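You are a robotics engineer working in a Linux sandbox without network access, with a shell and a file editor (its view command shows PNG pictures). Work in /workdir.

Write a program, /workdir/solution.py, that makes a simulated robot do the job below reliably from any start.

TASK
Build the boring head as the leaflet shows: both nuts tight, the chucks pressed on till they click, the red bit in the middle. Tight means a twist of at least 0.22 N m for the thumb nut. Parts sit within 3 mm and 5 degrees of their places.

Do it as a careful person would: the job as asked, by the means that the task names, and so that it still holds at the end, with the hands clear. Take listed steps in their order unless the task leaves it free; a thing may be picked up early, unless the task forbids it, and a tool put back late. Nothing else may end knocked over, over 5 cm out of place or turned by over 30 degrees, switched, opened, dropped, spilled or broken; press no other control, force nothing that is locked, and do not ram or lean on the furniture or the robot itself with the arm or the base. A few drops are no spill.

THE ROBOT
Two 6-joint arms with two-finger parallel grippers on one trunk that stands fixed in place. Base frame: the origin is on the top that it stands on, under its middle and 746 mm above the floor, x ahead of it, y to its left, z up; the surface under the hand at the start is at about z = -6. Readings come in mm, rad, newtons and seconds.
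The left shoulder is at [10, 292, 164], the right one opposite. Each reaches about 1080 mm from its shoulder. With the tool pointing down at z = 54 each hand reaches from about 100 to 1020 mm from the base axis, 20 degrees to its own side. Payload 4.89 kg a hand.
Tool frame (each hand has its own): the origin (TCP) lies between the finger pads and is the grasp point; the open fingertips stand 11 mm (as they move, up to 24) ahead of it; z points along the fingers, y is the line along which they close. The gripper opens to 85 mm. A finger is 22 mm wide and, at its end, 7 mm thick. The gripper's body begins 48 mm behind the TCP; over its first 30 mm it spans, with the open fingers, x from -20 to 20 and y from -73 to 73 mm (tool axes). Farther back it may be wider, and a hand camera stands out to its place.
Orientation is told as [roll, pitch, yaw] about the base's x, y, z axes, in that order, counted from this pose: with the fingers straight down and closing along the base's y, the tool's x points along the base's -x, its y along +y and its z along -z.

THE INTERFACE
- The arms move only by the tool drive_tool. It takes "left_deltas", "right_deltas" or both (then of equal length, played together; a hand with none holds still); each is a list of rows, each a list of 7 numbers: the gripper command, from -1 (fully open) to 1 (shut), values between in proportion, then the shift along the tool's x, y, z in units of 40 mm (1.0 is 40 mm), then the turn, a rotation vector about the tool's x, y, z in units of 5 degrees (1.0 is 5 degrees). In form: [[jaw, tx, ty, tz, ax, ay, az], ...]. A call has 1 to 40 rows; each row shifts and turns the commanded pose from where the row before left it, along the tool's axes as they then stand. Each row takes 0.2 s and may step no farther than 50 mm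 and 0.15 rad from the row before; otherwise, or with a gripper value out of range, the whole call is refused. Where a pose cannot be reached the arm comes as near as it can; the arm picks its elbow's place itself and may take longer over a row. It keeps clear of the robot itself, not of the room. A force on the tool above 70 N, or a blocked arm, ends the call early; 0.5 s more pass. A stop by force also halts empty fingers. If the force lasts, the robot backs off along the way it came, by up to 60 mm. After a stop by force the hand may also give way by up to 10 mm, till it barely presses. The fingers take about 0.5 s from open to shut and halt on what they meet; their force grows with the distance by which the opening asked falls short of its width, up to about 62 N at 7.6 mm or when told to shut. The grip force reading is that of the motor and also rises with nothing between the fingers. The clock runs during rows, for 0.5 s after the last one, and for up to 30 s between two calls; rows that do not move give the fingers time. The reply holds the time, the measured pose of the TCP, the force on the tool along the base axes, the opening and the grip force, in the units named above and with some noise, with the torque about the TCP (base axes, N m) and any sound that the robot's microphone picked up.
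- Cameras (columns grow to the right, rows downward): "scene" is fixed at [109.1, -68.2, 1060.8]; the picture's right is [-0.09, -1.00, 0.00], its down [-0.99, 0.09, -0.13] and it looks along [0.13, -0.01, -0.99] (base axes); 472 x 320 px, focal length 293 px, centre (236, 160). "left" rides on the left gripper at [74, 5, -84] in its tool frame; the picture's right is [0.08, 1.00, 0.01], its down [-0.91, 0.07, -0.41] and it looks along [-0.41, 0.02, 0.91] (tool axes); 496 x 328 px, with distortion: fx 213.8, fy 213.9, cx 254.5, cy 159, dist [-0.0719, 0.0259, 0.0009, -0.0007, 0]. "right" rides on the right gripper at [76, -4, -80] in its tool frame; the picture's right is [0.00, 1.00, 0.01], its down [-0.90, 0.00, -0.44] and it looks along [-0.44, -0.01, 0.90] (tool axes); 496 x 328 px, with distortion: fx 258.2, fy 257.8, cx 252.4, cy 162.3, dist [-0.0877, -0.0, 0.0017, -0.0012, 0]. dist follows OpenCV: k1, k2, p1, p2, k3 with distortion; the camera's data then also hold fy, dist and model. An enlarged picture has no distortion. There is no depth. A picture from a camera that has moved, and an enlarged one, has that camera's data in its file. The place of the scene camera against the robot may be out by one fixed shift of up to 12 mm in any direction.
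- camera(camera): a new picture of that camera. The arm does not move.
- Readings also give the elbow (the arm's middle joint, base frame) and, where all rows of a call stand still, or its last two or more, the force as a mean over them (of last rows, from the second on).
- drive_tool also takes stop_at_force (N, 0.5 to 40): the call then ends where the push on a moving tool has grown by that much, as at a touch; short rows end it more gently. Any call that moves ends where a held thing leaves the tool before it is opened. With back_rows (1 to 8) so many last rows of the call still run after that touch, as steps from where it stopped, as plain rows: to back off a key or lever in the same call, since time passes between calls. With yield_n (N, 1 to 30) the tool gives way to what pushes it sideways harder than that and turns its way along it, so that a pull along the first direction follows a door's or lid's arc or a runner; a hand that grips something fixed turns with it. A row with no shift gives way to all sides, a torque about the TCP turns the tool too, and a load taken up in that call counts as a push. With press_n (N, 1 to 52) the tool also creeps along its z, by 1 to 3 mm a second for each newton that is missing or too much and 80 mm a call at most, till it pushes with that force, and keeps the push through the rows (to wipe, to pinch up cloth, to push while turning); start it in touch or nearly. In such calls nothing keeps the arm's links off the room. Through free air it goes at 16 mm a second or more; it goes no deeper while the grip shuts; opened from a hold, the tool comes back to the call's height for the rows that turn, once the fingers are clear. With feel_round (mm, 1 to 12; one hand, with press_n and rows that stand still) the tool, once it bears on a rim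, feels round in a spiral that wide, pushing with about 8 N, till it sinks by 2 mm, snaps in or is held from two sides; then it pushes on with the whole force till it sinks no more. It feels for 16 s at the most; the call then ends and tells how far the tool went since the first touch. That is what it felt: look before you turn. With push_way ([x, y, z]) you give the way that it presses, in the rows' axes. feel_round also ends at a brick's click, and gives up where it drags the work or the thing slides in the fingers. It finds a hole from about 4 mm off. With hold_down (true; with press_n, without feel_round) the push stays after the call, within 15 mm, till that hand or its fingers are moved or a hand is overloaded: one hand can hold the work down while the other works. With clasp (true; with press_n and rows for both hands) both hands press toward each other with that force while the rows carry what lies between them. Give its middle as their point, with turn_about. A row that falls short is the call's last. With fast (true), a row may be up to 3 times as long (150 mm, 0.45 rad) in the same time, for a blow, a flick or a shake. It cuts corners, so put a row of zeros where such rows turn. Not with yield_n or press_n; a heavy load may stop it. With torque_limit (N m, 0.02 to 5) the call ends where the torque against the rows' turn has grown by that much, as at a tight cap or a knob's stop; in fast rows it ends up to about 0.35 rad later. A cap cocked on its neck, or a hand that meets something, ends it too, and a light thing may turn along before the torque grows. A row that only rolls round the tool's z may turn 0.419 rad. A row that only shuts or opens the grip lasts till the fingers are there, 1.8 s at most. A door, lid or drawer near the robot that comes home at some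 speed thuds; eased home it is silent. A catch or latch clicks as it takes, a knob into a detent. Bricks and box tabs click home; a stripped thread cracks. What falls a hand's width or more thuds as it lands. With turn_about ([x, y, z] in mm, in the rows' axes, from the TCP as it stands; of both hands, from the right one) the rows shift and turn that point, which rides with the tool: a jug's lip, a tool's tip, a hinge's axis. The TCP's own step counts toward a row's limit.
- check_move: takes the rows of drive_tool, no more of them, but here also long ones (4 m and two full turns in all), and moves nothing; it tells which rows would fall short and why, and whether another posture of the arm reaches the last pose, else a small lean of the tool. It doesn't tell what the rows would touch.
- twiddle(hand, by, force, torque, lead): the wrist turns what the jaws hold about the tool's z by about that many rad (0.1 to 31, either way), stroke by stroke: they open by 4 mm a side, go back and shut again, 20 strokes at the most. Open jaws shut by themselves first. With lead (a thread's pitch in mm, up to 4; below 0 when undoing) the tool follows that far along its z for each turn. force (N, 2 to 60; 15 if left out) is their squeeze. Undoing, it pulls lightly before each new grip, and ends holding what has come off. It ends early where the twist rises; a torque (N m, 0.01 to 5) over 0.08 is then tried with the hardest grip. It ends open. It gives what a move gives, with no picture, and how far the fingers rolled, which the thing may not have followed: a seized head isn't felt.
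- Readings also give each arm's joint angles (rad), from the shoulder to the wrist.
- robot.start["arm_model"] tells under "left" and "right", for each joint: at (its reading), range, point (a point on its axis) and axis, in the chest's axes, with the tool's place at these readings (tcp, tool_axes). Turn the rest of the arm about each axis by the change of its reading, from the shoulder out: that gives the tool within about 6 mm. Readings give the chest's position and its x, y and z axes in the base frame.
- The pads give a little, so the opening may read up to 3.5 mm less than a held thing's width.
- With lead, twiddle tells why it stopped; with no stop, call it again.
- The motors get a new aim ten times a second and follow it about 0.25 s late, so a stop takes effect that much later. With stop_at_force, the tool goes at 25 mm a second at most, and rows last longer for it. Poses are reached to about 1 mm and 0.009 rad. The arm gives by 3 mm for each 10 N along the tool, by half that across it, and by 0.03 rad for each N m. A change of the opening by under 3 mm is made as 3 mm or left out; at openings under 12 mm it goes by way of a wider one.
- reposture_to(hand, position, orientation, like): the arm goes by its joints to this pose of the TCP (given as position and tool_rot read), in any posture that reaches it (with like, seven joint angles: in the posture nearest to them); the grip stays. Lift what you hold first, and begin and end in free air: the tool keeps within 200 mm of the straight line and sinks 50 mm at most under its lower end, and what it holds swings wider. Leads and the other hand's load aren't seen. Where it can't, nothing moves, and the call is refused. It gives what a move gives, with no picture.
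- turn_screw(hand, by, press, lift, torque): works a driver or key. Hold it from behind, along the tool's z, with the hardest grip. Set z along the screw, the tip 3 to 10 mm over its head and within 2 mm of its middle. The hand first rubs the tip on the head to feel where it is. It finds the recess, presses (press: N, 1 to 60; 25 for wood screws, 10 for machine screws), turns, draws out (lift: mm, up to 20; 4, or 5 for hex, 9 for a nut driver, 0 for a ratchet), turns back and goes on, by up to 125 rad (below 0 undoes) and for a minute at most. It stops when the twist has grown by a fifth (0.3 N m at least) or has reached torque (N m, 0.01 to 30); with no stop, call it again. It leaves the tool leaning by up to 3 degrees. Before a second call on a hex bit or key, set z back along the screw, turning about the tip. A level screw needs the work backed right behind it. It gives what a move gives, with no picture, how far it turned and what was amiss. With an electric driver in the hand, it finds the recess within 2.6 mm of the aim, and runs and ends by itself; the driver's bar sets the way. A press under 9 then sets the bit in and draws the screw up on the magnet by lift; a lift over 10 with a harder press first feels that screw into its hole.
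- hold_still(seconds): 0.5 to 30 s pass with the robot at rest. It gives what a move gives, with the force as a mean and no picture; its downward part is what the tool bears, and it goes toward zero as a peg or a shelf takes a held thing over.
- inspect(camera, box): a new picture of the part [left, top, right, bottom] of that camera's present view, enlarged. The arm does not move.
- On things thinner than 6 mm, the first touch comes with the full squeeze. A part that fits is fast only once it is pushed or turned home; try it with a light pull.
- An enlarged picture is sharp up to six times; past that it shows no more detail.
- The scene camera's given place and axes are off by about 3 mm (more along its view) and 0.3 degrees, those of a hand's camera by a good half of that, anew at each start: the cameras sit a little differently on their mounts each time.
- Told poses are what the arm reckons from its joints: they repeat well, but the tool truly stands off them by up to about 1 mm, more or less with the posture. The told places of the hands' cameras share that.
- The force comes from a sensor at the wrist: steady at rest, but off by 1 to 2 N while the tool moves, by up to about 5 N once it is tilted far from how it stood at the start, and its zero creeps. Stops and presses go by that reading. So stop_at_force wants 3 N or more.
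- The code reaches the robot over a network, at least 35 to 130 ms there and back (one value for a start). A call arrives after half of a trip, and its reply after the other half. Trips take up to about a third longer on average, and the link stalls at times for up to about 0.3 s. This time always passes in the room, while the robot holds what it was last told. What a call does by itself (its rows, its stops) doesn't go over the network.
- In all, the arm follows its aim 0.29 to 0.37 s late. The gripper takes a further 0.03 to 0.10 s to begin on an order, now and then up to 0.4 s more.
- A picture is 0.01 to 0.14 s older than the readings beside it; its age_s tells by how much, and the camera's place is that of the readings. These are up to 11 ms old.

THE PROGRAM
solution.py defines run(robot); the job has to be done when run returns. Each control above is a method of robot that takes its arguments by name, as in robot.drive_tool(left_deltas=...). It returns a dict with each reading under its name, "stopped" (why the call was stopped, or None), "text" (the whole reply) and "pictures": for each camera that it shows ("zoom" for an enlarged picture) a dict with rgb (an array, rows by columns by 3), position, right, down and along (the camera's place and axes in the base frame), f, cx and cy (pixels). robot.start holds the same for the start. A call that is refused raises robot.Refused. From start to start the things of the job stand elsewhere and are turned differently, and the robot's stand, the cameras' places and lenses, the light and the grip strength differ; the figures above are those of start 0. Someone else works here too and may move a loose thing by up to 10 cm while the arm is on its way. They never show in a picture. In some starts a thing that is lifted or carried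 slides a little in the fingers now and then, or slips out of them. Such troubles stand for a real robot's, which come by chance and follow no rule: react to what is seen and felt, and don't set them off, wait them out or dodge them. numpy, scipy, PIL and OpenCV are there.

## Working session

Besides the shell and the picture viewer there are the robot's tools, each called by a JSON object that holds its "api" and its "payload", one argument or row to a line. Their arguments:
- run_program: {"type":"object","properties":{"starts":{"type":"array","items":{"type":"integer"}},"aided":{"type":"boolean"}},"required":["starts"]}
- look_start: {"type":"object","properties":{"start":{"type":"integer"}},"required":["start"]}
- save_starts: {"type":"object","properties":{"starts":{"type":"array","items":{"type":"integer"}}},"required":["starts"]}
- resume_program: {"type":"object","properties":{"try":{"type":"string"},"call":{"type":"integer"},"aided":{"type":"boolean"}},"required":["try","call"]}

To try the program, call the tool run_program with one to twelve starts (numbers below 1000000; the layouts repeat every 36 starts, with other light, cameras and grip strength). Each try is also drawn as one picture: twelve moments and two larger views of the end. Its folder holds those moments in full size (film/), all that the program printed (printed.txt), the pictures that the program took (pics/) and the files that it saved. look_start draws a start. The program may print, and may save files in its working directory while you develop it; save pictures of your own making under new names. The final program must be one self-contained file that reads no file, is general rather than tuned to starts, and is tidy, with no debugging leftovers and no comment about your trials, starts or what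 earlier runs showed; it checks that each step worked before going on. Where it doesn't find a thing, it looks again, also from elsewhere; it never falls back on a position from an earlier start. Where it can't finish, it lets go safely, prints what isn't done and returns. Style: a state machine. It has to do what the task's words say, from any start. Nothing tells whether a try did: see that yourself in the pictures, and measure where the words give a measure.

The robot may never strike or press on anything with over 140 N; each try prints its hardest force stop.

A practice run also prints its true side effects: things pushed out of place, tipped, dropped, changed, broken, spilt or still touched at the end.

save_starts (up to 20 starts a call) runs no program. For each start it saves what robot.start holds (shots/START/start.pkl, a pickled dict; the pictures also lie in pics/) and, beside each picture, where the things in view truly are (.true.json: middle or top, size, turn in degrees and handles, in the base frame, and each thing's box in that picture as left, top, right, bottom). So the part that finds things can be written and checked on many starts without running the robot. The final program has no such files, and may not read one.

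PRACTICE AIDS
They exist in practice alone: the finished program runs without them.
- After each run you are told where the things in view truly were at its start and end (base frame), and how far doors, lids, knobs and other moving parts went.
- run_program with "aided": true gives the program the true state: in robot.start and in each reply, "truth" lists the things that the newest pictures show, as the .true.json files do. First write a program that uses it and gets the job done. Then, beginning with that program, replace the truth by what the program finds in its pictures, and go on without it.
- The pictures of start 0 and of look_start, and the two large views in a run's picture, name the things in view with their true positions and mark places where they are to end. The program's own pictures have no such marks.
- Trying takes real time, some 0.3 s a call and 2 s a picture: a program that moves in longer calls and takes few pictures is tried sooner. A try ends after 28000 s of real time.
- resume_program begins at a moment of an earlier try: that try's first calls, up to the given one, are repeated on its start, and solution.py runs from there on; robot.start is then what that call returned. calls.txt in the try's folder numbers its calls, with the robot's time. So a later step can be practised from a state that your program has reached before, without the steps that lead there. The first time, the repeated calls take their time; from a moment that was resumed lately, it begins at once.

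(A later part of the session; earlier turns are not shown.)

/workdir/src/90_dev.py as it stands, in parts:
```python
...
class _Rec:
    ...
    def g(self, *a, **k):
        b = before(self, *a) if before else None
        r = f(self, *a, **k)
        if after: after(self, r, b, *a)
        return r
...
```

{"api": "run_program", "payload": {
  "starts": [1,2,4,5,8,9,10,13],
  "aided": true
}}

```text
start 1: the program ran to its end; ended at 1411 s after 777 calls; force stops 1, the hardest at 70 N; side effects: none; picture: runs/019_start1/film.png
truly, at the start (base frame, mm): ball bearing middle [415.0, -121.0, 4.0], turned -107.0 degrees; geared spindle middle [153.0, 254.0, 31.0], turned 16.0 degrees; ball bearing middle [106.0, 295.0, 4.0], turned 0.0 degrees; geared spindle middle [368.0, 287.0, 15.0], turned 43.0 degrees; ball bearing middle [259.0, 457.0, 4.0], turned 41.0 degrees; geared spindle middle [187.0, -34.0, 31.0], turned -25.0 degrees; black dowel bit middle [369.0, -263.0, 39.0], turned -79.0 degrees; red dowel bit middle [386.0, -348.0, 39.0], turned -79.0 degrees; black dowel bit middle [378.0, -305.0, 39.0], turned -79.0 degrees; gear cover middle [394.0, 44.0, 14.0], turned 82.0 degrees; thick washer middle [353.0, -167.0, 28.0], turned -72.0 degrees; thick washer middle [359.0, -210.0, 29.0], turned -79.0 degrees; quick chuck middle [274.0, -234.0, 8.0], turned 82.0 degrees; quick chuck middle [176.0, -275.0, 8.0], turned -150.0 degrees; quick chuck middle [510.0, -217.0, 8.0], turned -142.0 degrees; thumb nut middle [140.0, 189.0, 6.0], turned -156.0 degrees
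truly, at the end (base frame, mm): ball bearing middle [274.0, -40.0, 30.0], turned -127.0 degrees; geared spindle middle [257.0, 45.0, 58.0], turned 89.0 degrees; black dowel bit middle [369.0, -263.0, 39.0], turned -79.0 degrees; red dowel bit middle [386.0, -348.0, 39.0], turned -79.0 degrees; black dowel bit middle [378.0, -305.0, 39.0], turned -79.0 degrees; gear cover middle [265.0, 2.0, 46.0], turned 102.0 degrees; thick washer middle [284.0, -91.0, 64.0], turned -70.0 degrees; thick washer middle [247.0, 96.0, 64.0], turned -38.0 degrees; quick chuck middle [176.0, -275.0, 8.0], turned -150.0 degrees; quick chuck middle [510.0, -217.0, 8.0], turned -142.0 degrees; thumb nut middle [175.0, 234.0, 6.0], turned 149.0 degrees; thumb nut middle [284.0, -91.0, 75.0], turned -141.0 degrees

start 2: the program ran to its end; ended at 1185 s after 601 calls; force stops 0; side effects: none; picture: runs/019_start2/film.png
truly, at the start (base frame, mm): ball bearing middle [225.0, 50.0, -2.0], turned 20.0 degrees; geared spindle middle [492.0, 395.0, 22.0], turned 82.0 degrees; ball bearing middle [416.0, -88.0, -2.0], turned -43.0 degrees; geared spindle middle [110.0, 131.0, 22.0], turned 152.0 degrees; ball bearing middle [417.0, 413.0, -2.0], turned 137.0 degrees; geared spindle middle [125.0, 201.0, 22.0], turned -87.0 degrees; black dowel bit middle [317.0, -267.0, 29.0], turned -99.0 degrees; red dowel bit middle [305.0, -341.0, 29.0], turned -99.0 degrees; black dowel bit middle [311.0, -304.0, 29.0], turned -99.0 degrees; gear cover middle [523.0, 152.0, 7.0], turned 59.0 degrees; thick washer middle [332.0, -178.0, 20.0], turned -99.0 degrees; thick washer middle [325.0, -220.0, 20.0], turned -99.0 degrees; quick chuck middle [230.0, 196.0, 2.0], turned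 167.0 degrees; quick chuck middle [398.0, 47.0, 2.0], turned -6.0 degrees; quick chuck middle [490.0, -152.0, 2.0], turned -67.0 degrees; thumb nut middle [245.0, 273.0, 0.0], turned -67.0 degrees
truly, at the end (base frame, mm): geared spindle middle [319.0, 54.0, 46.0], turned -4.0 degrees; ball bearing middle [319.0, 54.0, 21.0], turned 22.0 degrees; black dowel bit middle [317.0, -267.0, 29.0], turned -99.0 degrees; red dowel bit middle [305.0, -341.0, 29.0], turned -99.0 degrees; black dowel bit middle [311.0, -304.0, 29.0], turned -99.0 degrees; gear cover middle [313.0, 17.0, 35.0], turned 81.0 degrees; thick washer middle [300.0, -66.0, 51.0], turned -108.0 degrees; quick chuck middle [313.0, 17.0, 77.0], turned -170.0 degrees; quick chuck middle [307.0, -20.0, 77.0], turned -92.0 degrees; quick chuck middle [490.0, -152.0, 2.0], turned -67.0 degrees; thumb nut middle [326.0, 99.0, 61.0], turned 48.0 degrees; thumb nut middle [299.0, -65.0, 61.0], turned 11.0 degrees

start 4: the program ran to its end; ended at 1691 s after 842 calls; force stops 0; side effects: none; picture: runs/019_start4/film.png
truly, at the start (base frame, mm): ball bearing middle [401.0, -195.0, -2.0], turned -74.0 degrees; geared spindle middle [121.0, 125.0, 25.0], turned -98.0 degrees; ball bearing middle [158.0, 218.0, -2.0], turned -35.0 degrees; geared spindle middle [41.0, 195.0, 25.0], turned 24.0 degrees; ball bearing middle [415.0, 212.0, -2.0], turned -156.0 degrees; geared spindle middle [363.0, 125.0, 25.0], turned 39.0 degrees; black dowel bit middle [301.0, -428.0, 33.0], turned -87.0 degrees; red dowel bit middle [296.0, -344.0, 33.0], turned -87.0 degrees; black dowel bit middle [298.0, -386.0, 33.0], turned -87.0 degrees; gear cover middle [380.0, -25.0, 7.0],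 turned 96.0 degrees; thick washer middle [290.0, -243.0, 22.0], turned -87.0 degrees; thick washer middle [293.0, -309.0, 15.0], turned -81.0 degrees; quick chuck middle [115.0, -177.0, 2.0], turned 18.0 degrees; quick chuck middle [138.0, -51.0, 2.0], turned -11.0 degrees; quick chuck middle [382.0, -345.0, 2.0], turned -176.0 degrees; thumb nut middle [387.0, -283.0, 0.0], turned -170.0 degrees
truly, at the end (base frame, mm): ball bearing middle [233.0, -108.0, 23.0], turned -86.0 degrees; ball bearing middle [231.0, -66.0, 23.0], turned -92.0 degrees; ball bearing middle [228.0, -24.0, 23.0], turned 114.0 degrees; geared spindle middle [231.0, -66.0, 51.0], turned -18.0 degrees; black dowel bit middle [228.0, -24.0, 126.0], turned -84.0 degrees; red dowel bit middle [231.0, -66.0, 126.0], turned 6.0 degrees; black dowel bit middle [233.0, -108.0, 126.0], turned 36.0 degrees; gear cover middle [230.0, -65.0, 39.0], turned 93.0 degrees; thick washer middle [235.0, -160.0, 57.0], turned -83.0 degrees; thick washer middle [226.0, 27.0, 57.0], turned 12.0 degrees; quick chuck middle [231.0, -66.0, 86.0], turned 130.0 degrees; quick chuck middle [233.0, -108.0, 86.0], turned 41.0 degrees; quick chuck middle [228.0, -24.0, 86.0], turned 116.0 degrees; thumb nut middle [225.0, 27.0, 68.0], turned 50.0 degrees; thumb nut middle [236.0, -159.0, 68.0], turned 53.0 degrees

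start 5: the program ran to its end; ended at 1615 s after 815 calls; force stops 0; side effects: the hand isn't clear of bh bit1; picture: runs/019_start5/film.png
truly, at the start (base frame, mm): ball bearing middle [103.0, 289.0, -1.0], turned 72.0 degrees; geared spindle middle [214.0, 252.0, 26.0], turned -94.0 degrees; ball bearing middle [97.0, -155.0, -1.0], turned -129.0 degrees; geared spindle middle [159.0, 157.0, 26.0], turned -138.0 degrees; ball bearing middle [98.0, -45.0, -1.0], turned -96.0 degrees; geared spindle middle [445.0, 164.0, 26.0], turned 29.0 degrees; red dowel bit middle [318.0, -403.0, 34.0], turned -93.0 degrees; gear cover middle [443.0, -80.0, 8.0], turned 136.0 degrees; thick washer middle [330.0, -216.0, 24.0], turned -91.0 degrees; thick washer middle [328.0, -268.0, 23.0], turned -89.0 degrees; quick chuck middle [412.0, -265.0, 3.0], turned -50.0 degrees; quick chuck middle [186.0, -267.0, 3.0], turned 160.0 degrees; quick chuck middle [265.0, -334.0, 3.0], turned 62.0 degrees; thumb nut middle [186.0, 47.0, 1.0], turned 66.0 degrees; thumb nut middle [168.0, -154.0, 1.0], turned 134.0 degrees; head leaflet middle [659.0, -15.0, 121.0], turned -93.0 degrees
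truly, at the end (base frame, mm): geared spindle middle [290.0, -33.0, 53.0], turned 19.0 degrees; black dowel bit middle [323.0, -317.0, 34.0], turned -93.0 degrees; red dowel bit middle [318.0, -403.0, 34.0], turned -93.0 degrees; black dowel bit middle [321.0, -360.0, 34.0], turned -93.0 degrees; gear cover middle [289.0, -33.0, 41.0], turned 86.0 degrees; thick washer middle [284.0, -128.0, 59.0], turned -95.0 degrees; thick washer middle [295.0, 62.0, 59.0], turned -13.0 degrees; quick chuck middle [287.0, -76.0, 89.0], turned -71.0 degrees; quick chuck middle [290.0, -33.0, 89.0], turned 35.0 degrees; quick chuck middle [266.0, -335.0, 2.0], turned -21.0 degrees; thumb nut middle [284.0, -129.0, 70.0], turned -103.0 degrees; thumb nut middle [295.0, 61.0, 70.0], turned 37.0 degrees

start 8: the program ran to its end; ended at 806 s after 462 calls; force stops 0; side effects: none; picture: runs/019_start8/film.png
truly, at the start (base frame, mm): ball bearing middle [400.0, -34.0, -2.0], turned 120.0 degrees; geared spindle middle [206.0, 300.0, 24.0], turned 4.0 degrees; ball bearing middle [220.0, 115.0, -2.0], turned -142.0 degrees; geared spindle middle [97.0, 146.0, 24.0], turned 17.0 degrees; ball bearing middle [201.0, 191.0, -2.0], turned 108.0 degrees; geared spindle middle [341.0, 51.0, 24.0], turned 67.0 degrees; black dowel bit middle [325.0, -254.0, 32.0], turned -93.0 degrees; black dowel bit middle [321.0, -336.0, 32.0], turned -93.0 degrees; gear cover middle [452.0, 178.0, 7.0], turned 83.0 degrees; thick washer middle [330.0, -161.0, 21.0], turned -92.0 degrees; thick washer middle [328.0, -202.0, 22.0], turned -93.0 degrees; quick chuck middle [144.0, -150.0, 2.0], turned 72.0 degrees; quick chuck middle [419.0, -260.0, 2.0], turned -47.0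 degrees; quick chuck middle [168.0, 58.0, 2.0], turned -71.0 degrees; thumb nut middle [490.0, -59.0, 0.0], turned -33.0 degrees; thumb nut middle [193.0, 375.0, 0.0], turned -32.0 degrees
truly, at the end (base frame, mm): ball bearing middle [288.0, 28.0, 23.0], turned 148.0 degrees; geared spindle middle [206.0, 300.0, 24.0], turned 4.0 degrees; ball bearing middle [286.0, -13.0, 23.0], turned 154.0 degrees; geared spindle middle [97.0, 146.0, 24.0], turned 17.0 degrees; ball bearing middle [214.0, 187.0, 5.0], turned 56.0 degrees; geared spindle middle [341.0, 51.0, 24.0], turned 67.0 degrees; black dowel bit middle [325.0, -254.0, 32.0], turned -93.0 degrees; red dowel bit middle [323.0, -295.0, 32.0], turned -93.0 degrees; black dowel bit middle [321.0, -336.0, 32.0], turned -93.0 degrees; gear cover middle [452.0, 178.0, 7.0], turned 83.0 degrees; thick washer middle [330.0, -161.0, 21.0], turned -92.0 degrees; thick washer middle [328.0, -202.0, 22.0], turned -93.0 degrees; quick chuck middle [144.0, -150.0, 2.0], turned 72.0 degrees; quick chuck middle [419.0, -260.0, 2.0], turned -47.0 degrees; quick chuck middle [168.0, 58.0, 2.0], turned -71.0 degrees; thumb nut middle [490.0, -59.0, 0.0], turned -33.0 degrees

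start 9: the program ran to its end; ended at 2083 s after 1156 calls; force stops 0; side effects: none; picture: runs/019_start9/film.png
truly, at the start (base frame, mm): ball bearing middle [280.0, -199.0, 0.0], turned -83.0 degrees; geared spindle middle [135.0, 166.0, 24.0], turned 131.0 degrees; ball bearing middle [264.0, 450.0, 0.0], turned 121.0 degrees; geared spindle middle [194.0, 229.0, 24.0], turned -173.0 degrees; ball bearing middle [261.0, -293.0, 0.0], turned -77.0 degrees; geared spindle middle [97.0, 291.0, 24.0], turned -53.0 degrees; red dowel bit middle [392.0, -264.0, 31.0], turned -82.0 degrees; black dowel bit middle [397.0, -301.0, 31.0], turned -82.0 degrees; gear cover middle [395.0, 256.0, 8.0], turned -94.0 degrees; thick washer middle [379.0, -177.0, 21.0], turned -82.0 degrees; thick washer middle [385.0, -219.0, 21.0], turned -82.0 degrees; quick chuck middle [494.0, -188.0, 4.0], turned 91.0 degrees; quick chuck middle [433.0, 118.0, 4.0], turned 81.0 degrees; quick chuck middle [268.0, -379.0, 4.0], turned -127.0 degrees; thumb nut middle [84.0, -39.0, 2.0], turned -31.0 degrees; thumb nut middle [127.0, -85.0, 2.0], turned -27.0 degrees
truly, at the end (base frame, mm): black dowel bit middle [299.0, 42.0, 112.0], turned -73.0 degrees; red dowel bit middle [304.0, 6.0, 112.0], turned -75.0 degrees; black dowel bit middle [309.0, -31.0, 112.0], turned -73.0 degrees; gear cover middle [304.0, 6.0, 36.0], turned -82.0 degrees; thick washer middle [314.0, -75.0, 52.0], turned -73.0 degrees; thick washer middle [293.0, 86.0, 52.0], turned -45.0 degrees; quick chuck middle [304.0, 6.0, 77.0], turned -97.0 degrees; quick chuck middle [309.0, -31.0, 77.0], turned -89.0 degrees; quick chuck middle [299.0, 42.0, 77.0], turned 83.0 degrees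; thumb nut middle [292.0, 86.0, 61.0], turned -165.0 degrees; thumb nut middle [315.0, -75.0, 61.0], turned -99.0 degrees

start 10: the program ran to its end; ended at 1424 s after 706 calls; force stops 0; side effects: none; picture: runs/019_start10/film.png
truly, at the start (base frame, mm): ball bearing middle [334.0, 224.0, 1.0], turned 24.0 degrees; geared spindle middle [387.0, 375.0, 27.0], turned -95.0 degrees; ball bearing middle [242.0, -195.0, 1.0], turned -50.0 degrees; geared spindle middle [187.0, 298.0, 27.0], turned 20.0 degrees; ball bearing middle [186.0, 204.0, 1.0], turned 78.0 degrees; geared spindle middle [124.0, 71.0, 27.0], turned 87.0 degrees; black dowel bit middle [367.0, -238.0, 35.0], turned -77.0 degrees; red dowel bit middle [376.0, -278.0, 35.0], turned -77.0 degrees; black dowel bit middle [386.0, -318.0, 35.0], turned -77.0 degrees; gear cover middle [380.0, -5.0, 10.0], turned -96.0 degrees; thick washer middle [345.0, -142.0, 25.0], turned -77.0 degrees; thick washer middle [356.0, -188.0, 25.0], turned -77.0 degrees; quick chuck middle [468.0, 3.0, 5.0], turned -30.0 degrees; quick chuck middle [76.0, 37.0, 5.0], turned -88.0 degrees; quick chuck middle [452.0, -139.0, 5.0], turned -44.0 degrees; thumb nut middle [134.0, 190.0, 3.0], turned -150.0 degrees
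truly, at the end (base frame, mm): ball bearing middle [247.0, 64.0, 26.0], turned -23.0 degrees; geared spindle middle [247.0, 64.0, 53.0], turned 156.0 degrees; gear cover middle [256.0, 24.0, 41.0], turned -77.0 degrees; quick chuck middle [265.0, -16.0, 86.0], turned 107.0 degrees; quick chuck middle [76.0, 37.0, 5.0], turned -88.0 degrees; quick chuck middle [256.0, 24.0, 86.0], turned 103.0 degrees; thumb nut middle [235.0, 113.0, 69.0], turned -76.0 degrees; head leaflet middle [579.0, 147.0, 122.0], turned -81.0 degrees

start 13: the program ran to its end; ended at 1295 s after 599 calls; force stops 0; side effects: bh chuck0 is still touched; picture: runs/019_start13/film.png
truly, at the start (base frame, mm): ball bearing middle [245.0, -106.0, 2.0], turned 85.0 degrees; geared spindle middle [83.0, 170.0, 26.0], turned 151.0 degrees; ball bearing middle [174.0, 60.0, 2.0], turned 144.0 degrees; geared spindle middle [179.0, 165.0, 26.0], turned 125.0 degrees; ball bearing middle [408.0, -276.0, 2.0], turned 125.0 degrees; geared spindle middle [98.0, -7.0, 26.0], turned 149.0 degrees; black dowel bit middle [367.0, -366.0, 33.0], turned -89.0 degrees; red dowel bit middle [368.0, -404.0, 33.0], turned -89.0 degrees; black dowel bit middle [369.0, -442.0, 33.0], turned -89.0 degrees; gear cover middle [441.0, -71.0, 10.0], turned -89.0 degrees; thick washer middle [365.0, -276.0, 23.0], turned -89.0 degrees; thick washer middle [366.0, -319.0, 23.0], turned -89.0 degrees; quick chuck middle [231.0, -266.0, 6.0], turned -176.0 degrees; quick chuck middle [437.0, 148.0, 6.0], turned -167.0 degrees; quick chuck middle [136.0, -44.0, 6.0], turned 17.0 degrees; thumb nut middle [175.0, -249.0, 4.0], turned -68.0 degrees
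truly, at the end (base frame, mm): ball bearing middle [312.0, -125.0, 24.0], turned 56.0 degrees; geared spindle middle [311.0, -50.0, 50.0], turned 124.0 degrees; geared spindle middle [312.0, -88.0, 50.0], turned 92.0 degrees; ball bearing middle [312.0, -88.0, 24.0], turned -166.0 degrees; black dowel bit middle [367.0, -366.0, 33.0], turned -89.0 degrees; red dowel bit middle [368.0, -404.0, 33.0], turned -89.0 degrees; black dowel bit middle [369.0, -442.0, 33.0], turned -89.0 degrees; gear cover middle [312.0, -88.0, 39.0], turned -89.0 degrees; thick washer middle [314.0, -171.0, 55.0], turned -60.0 degrees; thick washer middle [310.0, -4.0, 55.0], turned 18.0 degrees; quick chuck middle [440.0, 10.0, 206.0], turned -134.0 degrees; quick chuck middle [437.0, 148.0, 6.0], turned -167.0 degrees; quick chuck middle [312.0, -125.0, 80.0], turned 106.0 degrees; thumb nut middle [309.0, -5.0, 64.0], turned 79.0 degrees; thumb nut middle [313.0, -171.0, 64.0], turned -127.0 degrees; head leaflet middle [642.0, -86.0, 126.0], turned -99.0 degrees
```

```bash
cd /workdir && cat > tools/sum.sh <<'E'
cd /workdir; n=${1:-$(ls runs | tail -1 | cut -d_ -f1)}; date; for d in runs/${n}_*; do echo "== $d seated $(grep -c 'is seated' $d/printed.txt)"; grep -E "^[A-Z_]+: |END|Error|SLID|passed its limit|thud|crack" $d/printed.txt | cut -c1-170 | uniq -c | sed 's/^ *//'; done
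E
cat > tools/pr.sh <<'E'
# pr.sh RUN FROM_PATTERN NLINES [exclude]
cd /workdir; grep . runs/$1/printed.txt | sed "s/  */ /g" | cut -c1-${W:-190} | awk "/$2/{f=1} f" | grep -vE "${4:-CHOOSE}" | head -${3:-60}
E
sh tools/sum.sh
```

```text
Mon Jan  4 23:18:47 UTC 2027
== runs/019_start1 seated 10
1 PICK: the fingers met something over the bearing
1 PICK: the spindle has slipped from the fingers
1   #592 dr  p[ 356.3 -178.9   51.5] F[1 1 0] o0.0 the force on the tool passed its limit at 70 N (the readings are from after the stop) 
1 PICK: the fingers shut to 0.0 mm, which is not the washer's width
1   #667 dr  p[210.  110.1 135.7] F[0 1 0] o0.0 the held thing left the tool ['heard: thud']
1 INSERT: the nut has slipped from the fingers
1 APPROACH: the left hand has no way to take the nut
1 APPROACH: the right hand has no way to take the nut
1 APPROACH: the left hand has no way to take the nut
1 APPROACH: the right hand has no way to take the nut
1 APPROACH: the left hand has no way to take the nut
1 APPROACH: the right hand has no way to take the nut
1     if s.t > 2300 or len(s.log) > 1800 or 'JOB' in globals() and (len(JOB.troubles) > 9 or JOB.steps > 70): raise SystemError('dev limit')
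1 SystemError: dev limit
1 END sim 1410s real 1631s cpu 167s
== runs/019_start10 seated 13
1 APPROACH: the right hand has no way to take the chuck
1 APPROACH: the left hand has no way to take the chuck
1 APPROACH: the right hand has no way to take the chuck
2 APPROACH: the left hand has no way to take the chuck
2 APPROACH: the right hand has no way to take the chuck
2 APPROACH: the left hand has no way to take the chuck
1 APPROACH: the right hand has no way to take the chuck
1     if s.t > 2300 or len(s.log) > 1800 or 'JOB' in globals() and (len(JOB.troubles) > 9 or JOB.steps > 70): raise SystemError('dev limit')
1 SystemError: dev limit
1 END sim 1424s real 1773s cpu 172s
== runs/019_start13 seated 12
1 PICK: the fingers shut to 0.0 mm, which is not the bearing's width
6    SLID
9 LAY_DOWN: there is no place to lay the chuck
1     if s.t > 2300 or len(s.log) > 1800 or 'JOB' in globals() and (len(JOB.troubles) > 9 or JOB.steps > 70): raise SystemError('dev limit')
1 SystemError: dev limit
1 END sim 1295s real 1639s cpu 139s
== runs/019_start2 seated 13
10 EXAMINE: there is no place from which to see the chuck
1     if s.t > 2300 or len(s.log) > 1800 or 'JOB' in globals() and (len(JOB.troubles) > 9 or JOB.steps > 70): raise SystemError('dev limit')
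1 SystemError: dev limit
1 END sim 1185s real 1548s cpu 133s
== runs/019_start4 seated 17
1 PICK: the fingers shut to 0.0 mm, which is not the bearing's width
1 END sim 1691s real 2037s cpu 183s
== runs/019_start5 seated 13
1    SLID
1 PICK: the chuck has slipped from the fingers
1 APPROACH: the right hand has no way to take the chuck
1 PICK: the chuck has slipped from the fingers
1 APPROACH: the right hand has no way to take the chuck
1 APPROACH: the left hand has no way to take the chuck
1 APPROACH: the right hand has no way to take the chuck
1 APPROACH: the left hand has no way to take the chuck
1 APPROACH: the right hand has no way to take the chuck
1 APPROACH: the left hand has no way to take the chuck
1 APPROACH: the right hand has no way to take the chuck
1     if s.t > 2300 or len(s.log) > 1800 or 'JOB' in globals() and (len(JOB.troubles) > 9 or JOB.steps > 70): raise SystemError('dev limit')
1 SystemError: dev limit
1 END sim 1614s real 1931s cpu 199s
== runs/019_start8 seated 2
1   #186 dr  p[244.2 144.1 128.6] F[0 0 0] o0.0 the held thing left the tool ['heard: thud']
1 INSERT: the bearing has slipped from the fingers
1 APPROACH: the left hand has no way to take the bearing
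1     if s.t > 2300 or len(s.log) > 1800 or 'JOB' in globals() and (len(JOB.troubles) > 9 or JOB.steps > 70): raise SystemError('dev limit')
1 SystemError: dev limit
1 END sim 806s real 1017s cpu 137s
== runs/019_start9 seated 17
2 PICK: the fingers met something over the nut
1 PICK: the fingers shut to 14.0 mm, which is not the nut's width
3 PICK: the fingers met something over the nut
1 APPROACH: the right hand has no way to take the chuck
4    SLID
1 END sim 2083s real 2483s cpu 313s
```

```bash
cd /workdir && f() { grep . runs/$1/printed.txt | sed "s/  */ /g" | cut -c1-150 | grep -B$3 -A$4 -m1 "$2"; echo ..........; }; f 019_start1 "met something over the bearing" 6 0; f 019_start1 "spindle has slipped" 7 14;  f 019_start1 "not the washer" 8 12; f 019_start1 "nut has slipped" 3 24
```

```text
 x 3 right hand would fall short: row 3 (row 3: the arm would meet the robot's body; short by 3.0 mm and 0.0 rad; another posture of the arm reaches t
 x 4 right hand would fall short: row 4 (row 4: the arm would meet the robot's body; short by 3.0 mm and 0.0 rad; another posture of the arm reaches t
 confirm True bearing 0.80 [259.3 457.2 3.9] t0 y0 moved [ 0.1 -0. 0. ] TRUE[-0.3 -0.2 0.1] t0
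304s #184 >PICK r bearing
 plans 22 0.5s 1.4 (26, 5, 0, 0) o42 True
 #187 dr stop_5 p[259.8 457.9 34.3] F[0 1 0] o42.1 ["right hand out of reach, approached as far as the arm can: row 13 (row 13: the arm would meet the
PICK: the fingers met something over the bearing
..........
 plans 9 0.4s 1.6 (10, 30, 0, 0) o25 True
 confirm True spindle 0.68 [368.8 257.4 28.2] t37 y59 moved [0.1 0. 0. ] TRUE[ 0.2 -0.4 -1.2] t37
733s #470 >PICK l spindle
 plans 9 0.3s 1.1 (10, 30, 0, 0) o25 True
 #473 dr stop_5 p[375.9 269.4 44.6] F[ 2 1 -3] o25.2 
 inhand spindle 0.63 [-0. -0.1 -1.5] rot [-0.1 -0.1 -0.4] TRUE[ 0.2 -0.4 -1.2] t37
 #476 dr p[375.3 268.7 117.3] F[ 2 1 -3] o0.0 the held thing left the tool 
PICK: the spindle has slipped from the fingers
742s #476 >RECOVER l spindle
745s #478 >EXAMINE l spindle
 plans 9 0.3s 1.2 (10, 30, 0, 0) o25 True
 plans 9 0.4s 4.7 (10, 38, 15, 4) o25 True
 confirm False spindle 0.68 [372.6 264.2 27.5] t37 y59 moved [0. 0. 0.] TRUE[ 3.4 16.8 -0.5] t37
762s #486 >SEARCH r spindle
 found spindle 0.49 [377.1 281.4 27.3] t37 y78 LACKS ['spindle']
776s #494 >SEARCH l spindle
 confirm True spindle 0.68 [376.1 281.4 28.2] t37 y77 moved [-1.1 0. 0.9] TRUE[-0.1 -0.4 -1.2] t37
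785s #502 >EXAMINE l spindle
 plans 10 0.3s 1.4 (10, 30, 0, 0) o25 True
 plans 8 0.3s 4.7 (10, 38, 15, 4) o25 True
 confirm True spindle 0.67 [376.2 281.5 28.2] t37 y77 moved [0.1 0. 0. ] TRUE[-0.2 -0.5 -1.2] t37
790s #508 >APPROACH l spindle
..........
 confirm True washer 0.76 [ 353.2 -167.6 27.9] t37 y-81 moved [ 0.6 -0.8 0.3] TRUE[-0.2 0.6 0.1] t37
921s #585 >APPROACH r washer
 plans 10 0.5s 7.8 (22, 3.6, 15, 0) o38 True
 confirm True washer 0.78 [ 353.2 -167.6 27.9] t37 y-80 moved [0. 0. 0.] TRUE[-0.2 0.6 0.1] t37
928s #588 >PICK r washer
 plans 10 0.4s 7.5 (22, 3.6, 15, 0) o38 True
 #591 dr stop_5 p[ 356.1 -177.2 49.5] F[0 1 0] o38.5 
 #592 dr p[ 356.3 -178.9 51.5] F[1 1 0] o0.0 the force on the tool passed its limit at 70 N (the readings are from after the stop) 
PICK: the fingers shut to 0.0 mm, which is not the washer's width
935s #592 >RECOVER r washer
938s #594 >EXAMINE r washer
 plans 8 0.5s 8.0 (22, 3.6, 15, 0) o38 True
 plans 10 0.5s 7.5 (22, 3.6, 15, 0) o38 True
 confirm True washer 0.81 [ 358.9 -176.6 20.7] t0 y0 moved [ 5.7 -9. -7.2] TRUE[ 0.1 -0.4 0.3] t0
954s #602 >APPROACH l washer
 plans 7 0.5s 4.0 (22, 1.1, 0, 0) o38 True
 confirm True washer 0.79 [ 358.9 -176.6 20.9] t0 y-0 moved [-0. -0. 0.2] TRUE[ 0.1 -0.4 0.1] t0
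959s #605 >PICK l washer
 plans 7 0.5s 3.4 (22, 1.1, 0, 0) o38 True
 #608 dr stop_5 p[ 358.5 -177. 42.4] F[0 0 0] o37.1 
 inhand washer 0.59 [-0. 0.2 -1.3] rot [0. 2. 0.3] TRUE[ 0.1 -0.4 0.1] t0
..........
 inhand nut 0.67 [-0. 0.2 0.3] rot [-0.1 0.5 0. ] TRUE[ 0.3 0.3 -0. ] t0
1045s #665 >INSERT r nut
 #667 dr p[210. 110.1 135.7] F[0 1 0] o0.0 the held thing left the tool ['heard: thud']
INSERT: the nut has slipped from the fingers
1046s #667 >RECOVER r nut
1049s #669 >EXAMINE r nut
 plans 2 0.5s 6.4 (29.3, 7, 15, 0) o46 True
 plans 6 0.4s 5.2 (29.3, 7, 15, 0) o46 True
 confirm False nut 0.75 [209.1 109.8 12.6] t0 y-18 moved [0. 0. 0.] TRUE[-34.1 124.2 -6.6] t180
1074s #678 >SEARCH l nut
 found nut 0.76 [174.4 234.8 6.1] t180 y72 LACKS []
1079s #684 >EXAMINE l nut
 plans 0 0.1s
 plans 0 0.1s
 confirm True nut 0.74 [174.8 234.2 6. ] t180 y72 moved [ 0.4 -0.6 -0. ] TRUE[ 0.2 -0.2 -0. ] t180
1087s #690 >APPROACH l nut
 plans 0 0.1s
APPROACH: the left hand has no way to take the nut
1087s #690 >RECOVER l nut
1090s #692 >EXAMINE l nut
 plans 0 0.1s
 plans 0 0.1s
 confirm True nut 0.72 [174.8 234.1 6. ] t180 y12 moved [ 0.1 -0.1 0. ] TRUE[ 0.2 -0.1 -0. ] t180
1110s #700 >APPROACH r nut
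 plans 0 0.1s
APPROACH: the right hand has no way to take the nut
1110s #700 >RECOVER r nut
1113s #702 >EXAMINE r nut
..........
```

```bash
cd /workdir && W=170 sh tools/pr.sh 019_start8 "bearing has slipped" 62 "CHOOSE|>APPR|>PICK|inhand"
```

```text
INSERT: the bearing has slipped from the fingers
277s #186 >RECOVER r bearing
280s #188 >EXAMINE r bearing
 plans 12 0.3s 6.3 (26, 7.6, 0, 0) o41 True
 plans 14 0.4s 5.2 (26, 7.6, 0, 0) o41 True
 confirm False bearing 0.81 [244.1 144.3 -1.7] t0 y-13 moved [0. 0. 0.] TRUE[-30.1 42.7 6.7] t90
303s #197 >SEARCH l bearing
 found bearing 0.44 [ 349.9 -118.2 26.7] t90 y-161 LACKS ['bearing']
308s #203 >SEARCH l bearing
 confirm False bearing 0.44 [ 349.9 -118.2 26.7] t90 y-161 moved [0. 0. 0.] TRUE[-63.9 105.2 -3.7] t0
318s #211 >SEARCH l bearing
 found black bit 0.66 [ 324.6 -254.9 33.5] t0 y0; bearing 0.64 [213.7 187.2 5. ] t90 y-34 LACKS []
322s #217 >EXAMINE l bearing
 plans 0 0.0s
 plans 0 0.0s
 confirm True bearing 0.54 [214.2 186.8 5.5] t90 y145 moved [ 0.5 -0.5 0.5] TRUE[-0.2 0.2 -0.5] t90
 plans 0 0.0s
APPROACH: the left hand has no way to take the bearing
330s #223 >RECOVER l bearing
333s #225 >EXAMINE l bearing
 plans 0 0.0s
 plans 4 0.2s 20.9 (26, 9.2, 45, 0) o41 False
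 confirm False bearing 0.54 [214.2 186.8 5.5] t90 y145 moved [0. 0. 0.] TRUE[-0.2 0.2 -0.5] t90
353s #234 >SEARCH r bearing
 found LACKS ['bearing']
370s #242 >SEARCH l bearing
 found bearing 0.54 [214.3 187. 5.2] t90 y147 LACKS []
377s #248 >EXAMINE l bearing
 plans 0 0.0s
 plans 2 0.1s 20.8 (26, 9.2, 45, 0) o41 False
 confirm False bearing 0.54 [214.3 187. 5.2] t90 y147 moved [0. 0. 0.] TRUE[-0.3 0. -0.2] t90
397s #256 >SEARCH r bearing
 found LACKS ['bearing']
414s #264 >SEARCH l bearing
 found bearing 0.54 [214.5 187.4 5.2] t90 y147 LACKS []
422s #270 >EXAMINE l bearing
 plans 0 0.0s
 plans 2 0.1s 20.8 (26, 9.2, 45, 0) o41 False
 confirm False bearing 0.54 [214.5 187.4 5.2] t90 y147 moved [0. 0. 0.] TRUE[-0.5 -0.4 -0.2] t90
441s #278 >SEARCH r bearing
 found LACKS ['bearing']
458s #286 >SEARCH l bearing
 found bearing 0.57 [214.2 186.6 5.2] t90 y147 LACKS []
465s #292 >EXAMINE l bearing
 plans 0 0.0s
 plans 2 0.2s 20.8 (26, 9.2, 45, 0) o41 False
 confirm False bearing 0.57 [214.2 186.6 5.2] t90 y147 moved [0. 0. 0.] TRUE[-0.2 0.4 -0.2] t90
485s #300 >SEARCH r bearing
 found LACKS ['bearing']
502s #308 >SEARCH l bearing
 found bearing 0.55 [214.4 186.9 5.2] t90 y146 LACKS []
509s #314 >EXAMINE l bearing
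 plans 0 0.0s
 plans 2 0.1s 20.8 (26, 9.2, 45, 0) o41 False
 confirm False bearing 0.55 [214.4 186.9 5.2] t90 y146 moved [0. 0. 0.] TRUE[-0.4 0.1 -0.2] t90
529s #322 >SEARCH r bearing
 found LACKS ['bearing']
546s #330 >SEARCH l bearing
 found bearing 0.56 [214.3 187. 5.2] t90 y147 LACKS []
553s #336 >EXAMINE l bearing
 plans 0 0.0s
 plans 2 0.2s 20.8 (26, 9.2, 45, 0) o41 False
```

```bash
cd /workdir && cat > tools/g.sh <<'E'
# g.sh RUN PATTERN BEFORE AFTER [count]
cd /workdir; grep . runs/$1/printed.txt | sed "s/  */ /g" | cut -c1-${W:-150} | grep -B$3 -A$4 -m${5:-1} "$2"; echo ..........
E
sh tools/g.sh 019_start2 "no place from which" 8 5; sh tools/g.sh 019_start5 "chuck has slipped" 6 0 2; sh tools/g.sh 019_start5 SLID 3 1;  sh tools/g.sh 019_start9 "over the nut" 4 0 5; sh tools/g.sh 019_start13 "no place to lay" 9 4; sh tools/g.sh 019_start13 SLID 3 1 6;  sh tools/g.sh 019_start9 SLID 3 1 4
```

```text
1153s #576 >FASTEN r chuck
1153s #576 >CHECK r chuck
 fit check chuck 0.79 [312.7 16.2 76.2] t0 y-54 moved [ 0.3 -0.3 -0.2]
The chuck at +0 mm is seated.
 checked TRUE[0.6 0.5 0.6] t0
1155s #579 >EXAMINE r chuck
 plans 0 0.2s
 plans 0 0.0s
EXAMINE: there is no place from which to see the chuck
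1159s #581 >RECOVER r chuck
1161s #583 >EXAMINE r chuck
 plans 0 0.2s
 plans 0 0.0s
EXAMINE: there is no place from which to see the chuck
..........
 confirm True chuck 0.70 [ 402.7 -145.6 3.3] t93 y91 moved [0. 0.1 0. ] TRUE[-0.7 -1.4 -1.3] t92
1196s #575 >PICK r chuck
 plans 34 1.5s 35.5 (18, 30, 90, 7) o34 False
 #578 dr stop_5 p[ 403.2 -154.8 19.6] F[1 1 0] o33.6 
 inhand chuck 0.67 [-0.1 0. 0.8] rot [ 0.1 1.6 -0.6] TRUE[ 0.3 -1.4 -1.3] t92
 #581 dr p[ 403.1 -154.8 91.7] F[1 0 0] o0.0 the held thing left the tool 
PICK: the chuck has slipped from the fingers
--
 confirm True chuck 0.75 [ 265.1 -332.8 3.3] t93 y-117 moved [-0.2 -0.1 0. ] TRUE[-0.1 -1.2 -0.3] t93
1453s #732 >PICK l chuck
 plans 2 0.4s 39.9 (46, 23, 90, 7) o64 False
 #735 dr stop_5 p[ 260.5 -328.9 17.1] F[0 0 0] o64.0 
 inhand chuck 0.70 [-0. 0.1 0.7] rot [-0.1 0.2 -0.9] TRUE[ 0.9 -0.2 -0.3] t93
 #738 dr p[ 260.4 -328.6 88.5] F[ 0 0 -1] o0.0 the held thing left the tool 
PICK: the chuck has slipped from the fingers
..........
 inhand cover 0.85 [-0. 0.2 -0.6] rot [0.5 0.4 0.2] TRUE[-0.3 -0.7 -0.5] t0
644s #404 >INSERT l cover
 inhand cover 0.81 [0. 0.4 3.3] rot [ 0.1 0.2 -0. ] TRUE[ 0.6 0.2 -3.2] t0
 SLID
648s #407 >INSERT l cover
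..........
 confirm True nut 0.51 [435.6 110.2 8.2] t90 y176 moved [-0.1 1.3 0. ] TRUE[-308.6 -195.2 -6.2] t0
872s #563 >PICK r nut
 plans 2 0.2s 25.4 (29.3, 10, 45, 0) o32 False
 #566 dr stop_5 p[417.5 116.2 32.8] F[ 0 2 -1] o32.0 TOUCH 
PICK: the fingers met something over the nut
--
 confirm True nut 0.51 [435.2 110.6 8.2] t90 y176 moved [ 0.1 -0.2 0. ] TRUE[-308.2 -195.6 -6.2] t0
906s #579 >PICK l nut
 plans 1 0.1s 25.4 (29.3, 10, 45, 0) o32 False
 #582 dr stop_5 p[417.3 116.6 29.4] F[-3 0 1] o31.6 TOUCH 
PICK: the fingers met something over the nut
--
 confirm True nut 0.51 [441.4 115.4 8.2] t90 y169 moved [-2. 0.7 -0.1] TRUE[-126.4 -190.4 52.8] t0
1154s #645 >PICK r nut
 plans 5 0.2s 19.1 (29.3, 10, 45, 0) o41 False
 #648 dr stop_5 p[423.1 119. 31.3] F[1 1 0] o40.8 TOUCH 
PICK: the fingers met something over the nut
--
 confirm True nut 0.51 [436. 116.1 8.2] t90 y-13 moved [-4.6 0.6 0. ] TRUE[-121. -191.1 52.8] t0
1172s #659 >PICK r nut
 plans 6 0.4s 34.1 (29.3, 12, 135, 0) o41 False
 #662 dr stop_5 p[424.3 118.8 32.9] F[0 0 1] o40.8 TOUCH 
PICK: the fingers met something over the nut
--
 confirm True nut 0.51 [441. 115.8 8.2] t90 y-6 moved [-0.1 -0.5 0. ] TRUE[-126. -190.8 52.8] t0
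1261s #718 >PICK l nut
 plans 4 0.3s 35.4 (29.3, 12, 135, 0) o41 False
 #721 dr stop_5 p[427.9 117.5 33.4] F[-3 0 2] o41.2 TOUCH 
PICK: the fingers met something over the nut
..........
 inhand chuck 0.44 [-0. -0.1 -0.4] rot [-0. -0.8 2.4] TRUE[ 4.7 3. -1.5] t89
 SLID
1279s #585 >LAY_DOWN r chuck
 inhand chuck 0.38 [-0. -0.2 -0.5] rot [-0. -1.9 2.2] TRUE[ 5.7 3.3 -2.1] t90
 SLID
1281s #588 >LAY_DOWN r chuck
 inhand chuck 0.34 [-0. -0.1 -0.3] rot [-0. 1.9 6.1] TRUE[ 6.8 4.6 -2.6] t90
 SLID
1283s #591 >LAY_DOWN r chuck
LAY_DOWN: there is no place to lay the chuck
1283s #591 >RECOVER r chuck
1285s #592 >INSERT r chuck
1285s #592 >LAY_DOWN r chuck
LAY_DOWN: there is no place to lay the chuck
..........
 inhand chuck 0.56 [-0.1 -1.9 0.1] rot [ 0.1 -1. -2.5] TRUE[-1.2 1.3 -0.4] t93
1267s #573 >LAY_DOWN r chuck
 inhand chuck 0.70 [-0.2 -0.1 0.9] rot [ 0. -1.5 1.5] TRUE[ 0.1 -0.2 -0.1] t93
 SLID
1274s #576 >LAY_DOWN r chuck
 inhand chuck 0.56 [-0.1 -0.1 -0.5] rot [ 0.1 -3.7 -7.3] TRUE[1. 0.6 0.4] t92
 SLID
1276s #579 >LAY_DOWN r chuck
 inhand chuck 0.51 [-0. -0. -0.6] rot [-0.1 -1.8 7.6] TRUE[ 2.9 1.8 -0.4] t89
 SLID
1277s #582 >LAY_DOWN r chuck
 inhand chuck 0.44 [-0. -0.1 -0.4] rot [-0. -0.8 2.4] TRUE[ 4.7 3. -1.5] t89
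 SLID
1279s #585 >LAY_DOWN r chuck
 inhand chuck 0.38 [-0. -0.2 -0.5] rot [-0. -1.9 2.2] TRUE[ 5.7 3.3 -2.1] t90
 SLID
1281s #588 >LAY_DOWN r chuck
 inhand chuck 0.34 [-0. -0.1 -0.3] rot [-0. 1.9 6.1] TRUE[ 6.8 4.6 -2.6] t90
 SLID
1283s #591 >LAY_DOWN r chuck
..........
 inhand chuck 0.77 [-0. 0.1 1.1] rot [-0.3 1. 0.2] TRUE[ 0.7 -0.4 -1.1] t92
1868s #1013 >LAY_DOWN r chuck
 inhand chuck 0.71 [ 0. -0.1 3.3] rot [-0. 3.2 -0.3] TRUE[-0. -1.4 -0.1] t0
 SLID
1875s #1016 >LAY_DOWN r chuck
--
 inhand black bit 0.53 [-0. 0.3 -4.6] rot [-0.1 -6. 1.3] TRUE[ 0.3 -0.4 -0.2] t0
1936s #1062 >INSERT r black bit
 inhand black bit 0.63 [-0. 0. -0.7] rot [0. 0.3 0. ] TRUE[-0.6 0.1 -0.1] t0
 SLID
1940s #1065 >INSERT r black bit
--
 inhand red bit 0.51 [-0. -0.2 -4.2] rot [-0.1 -6.1 2.3] TRUE[-0.5 0.1 -0.4] t0
1992s #1099 >INSERT r red bit
 inhand red bit 0.61 [-0. 0.1 0.1] rot [-0.1 0.2 0. ] TRUE[-0.1 -0.2 -0.3] t0
 SLID
1996s #1102 >INSERT r red bit
--
 inhand black bit 0.53 [-0. 0.2 -4. ] rot [ 0.3 -6.1 -1.7] TRUE[ 0.4 -0.7 -0.6] t0
2043s #1136 >INSERT r black bit
 inhand black bit 0.62 [ 0. -0.1 0.3] rot [-0. 0.6 0.1] TRUE[ 0.3 -0.2 -0.5] t0
 SLID
2048s #1139 >INSERT r black bit
..........
```

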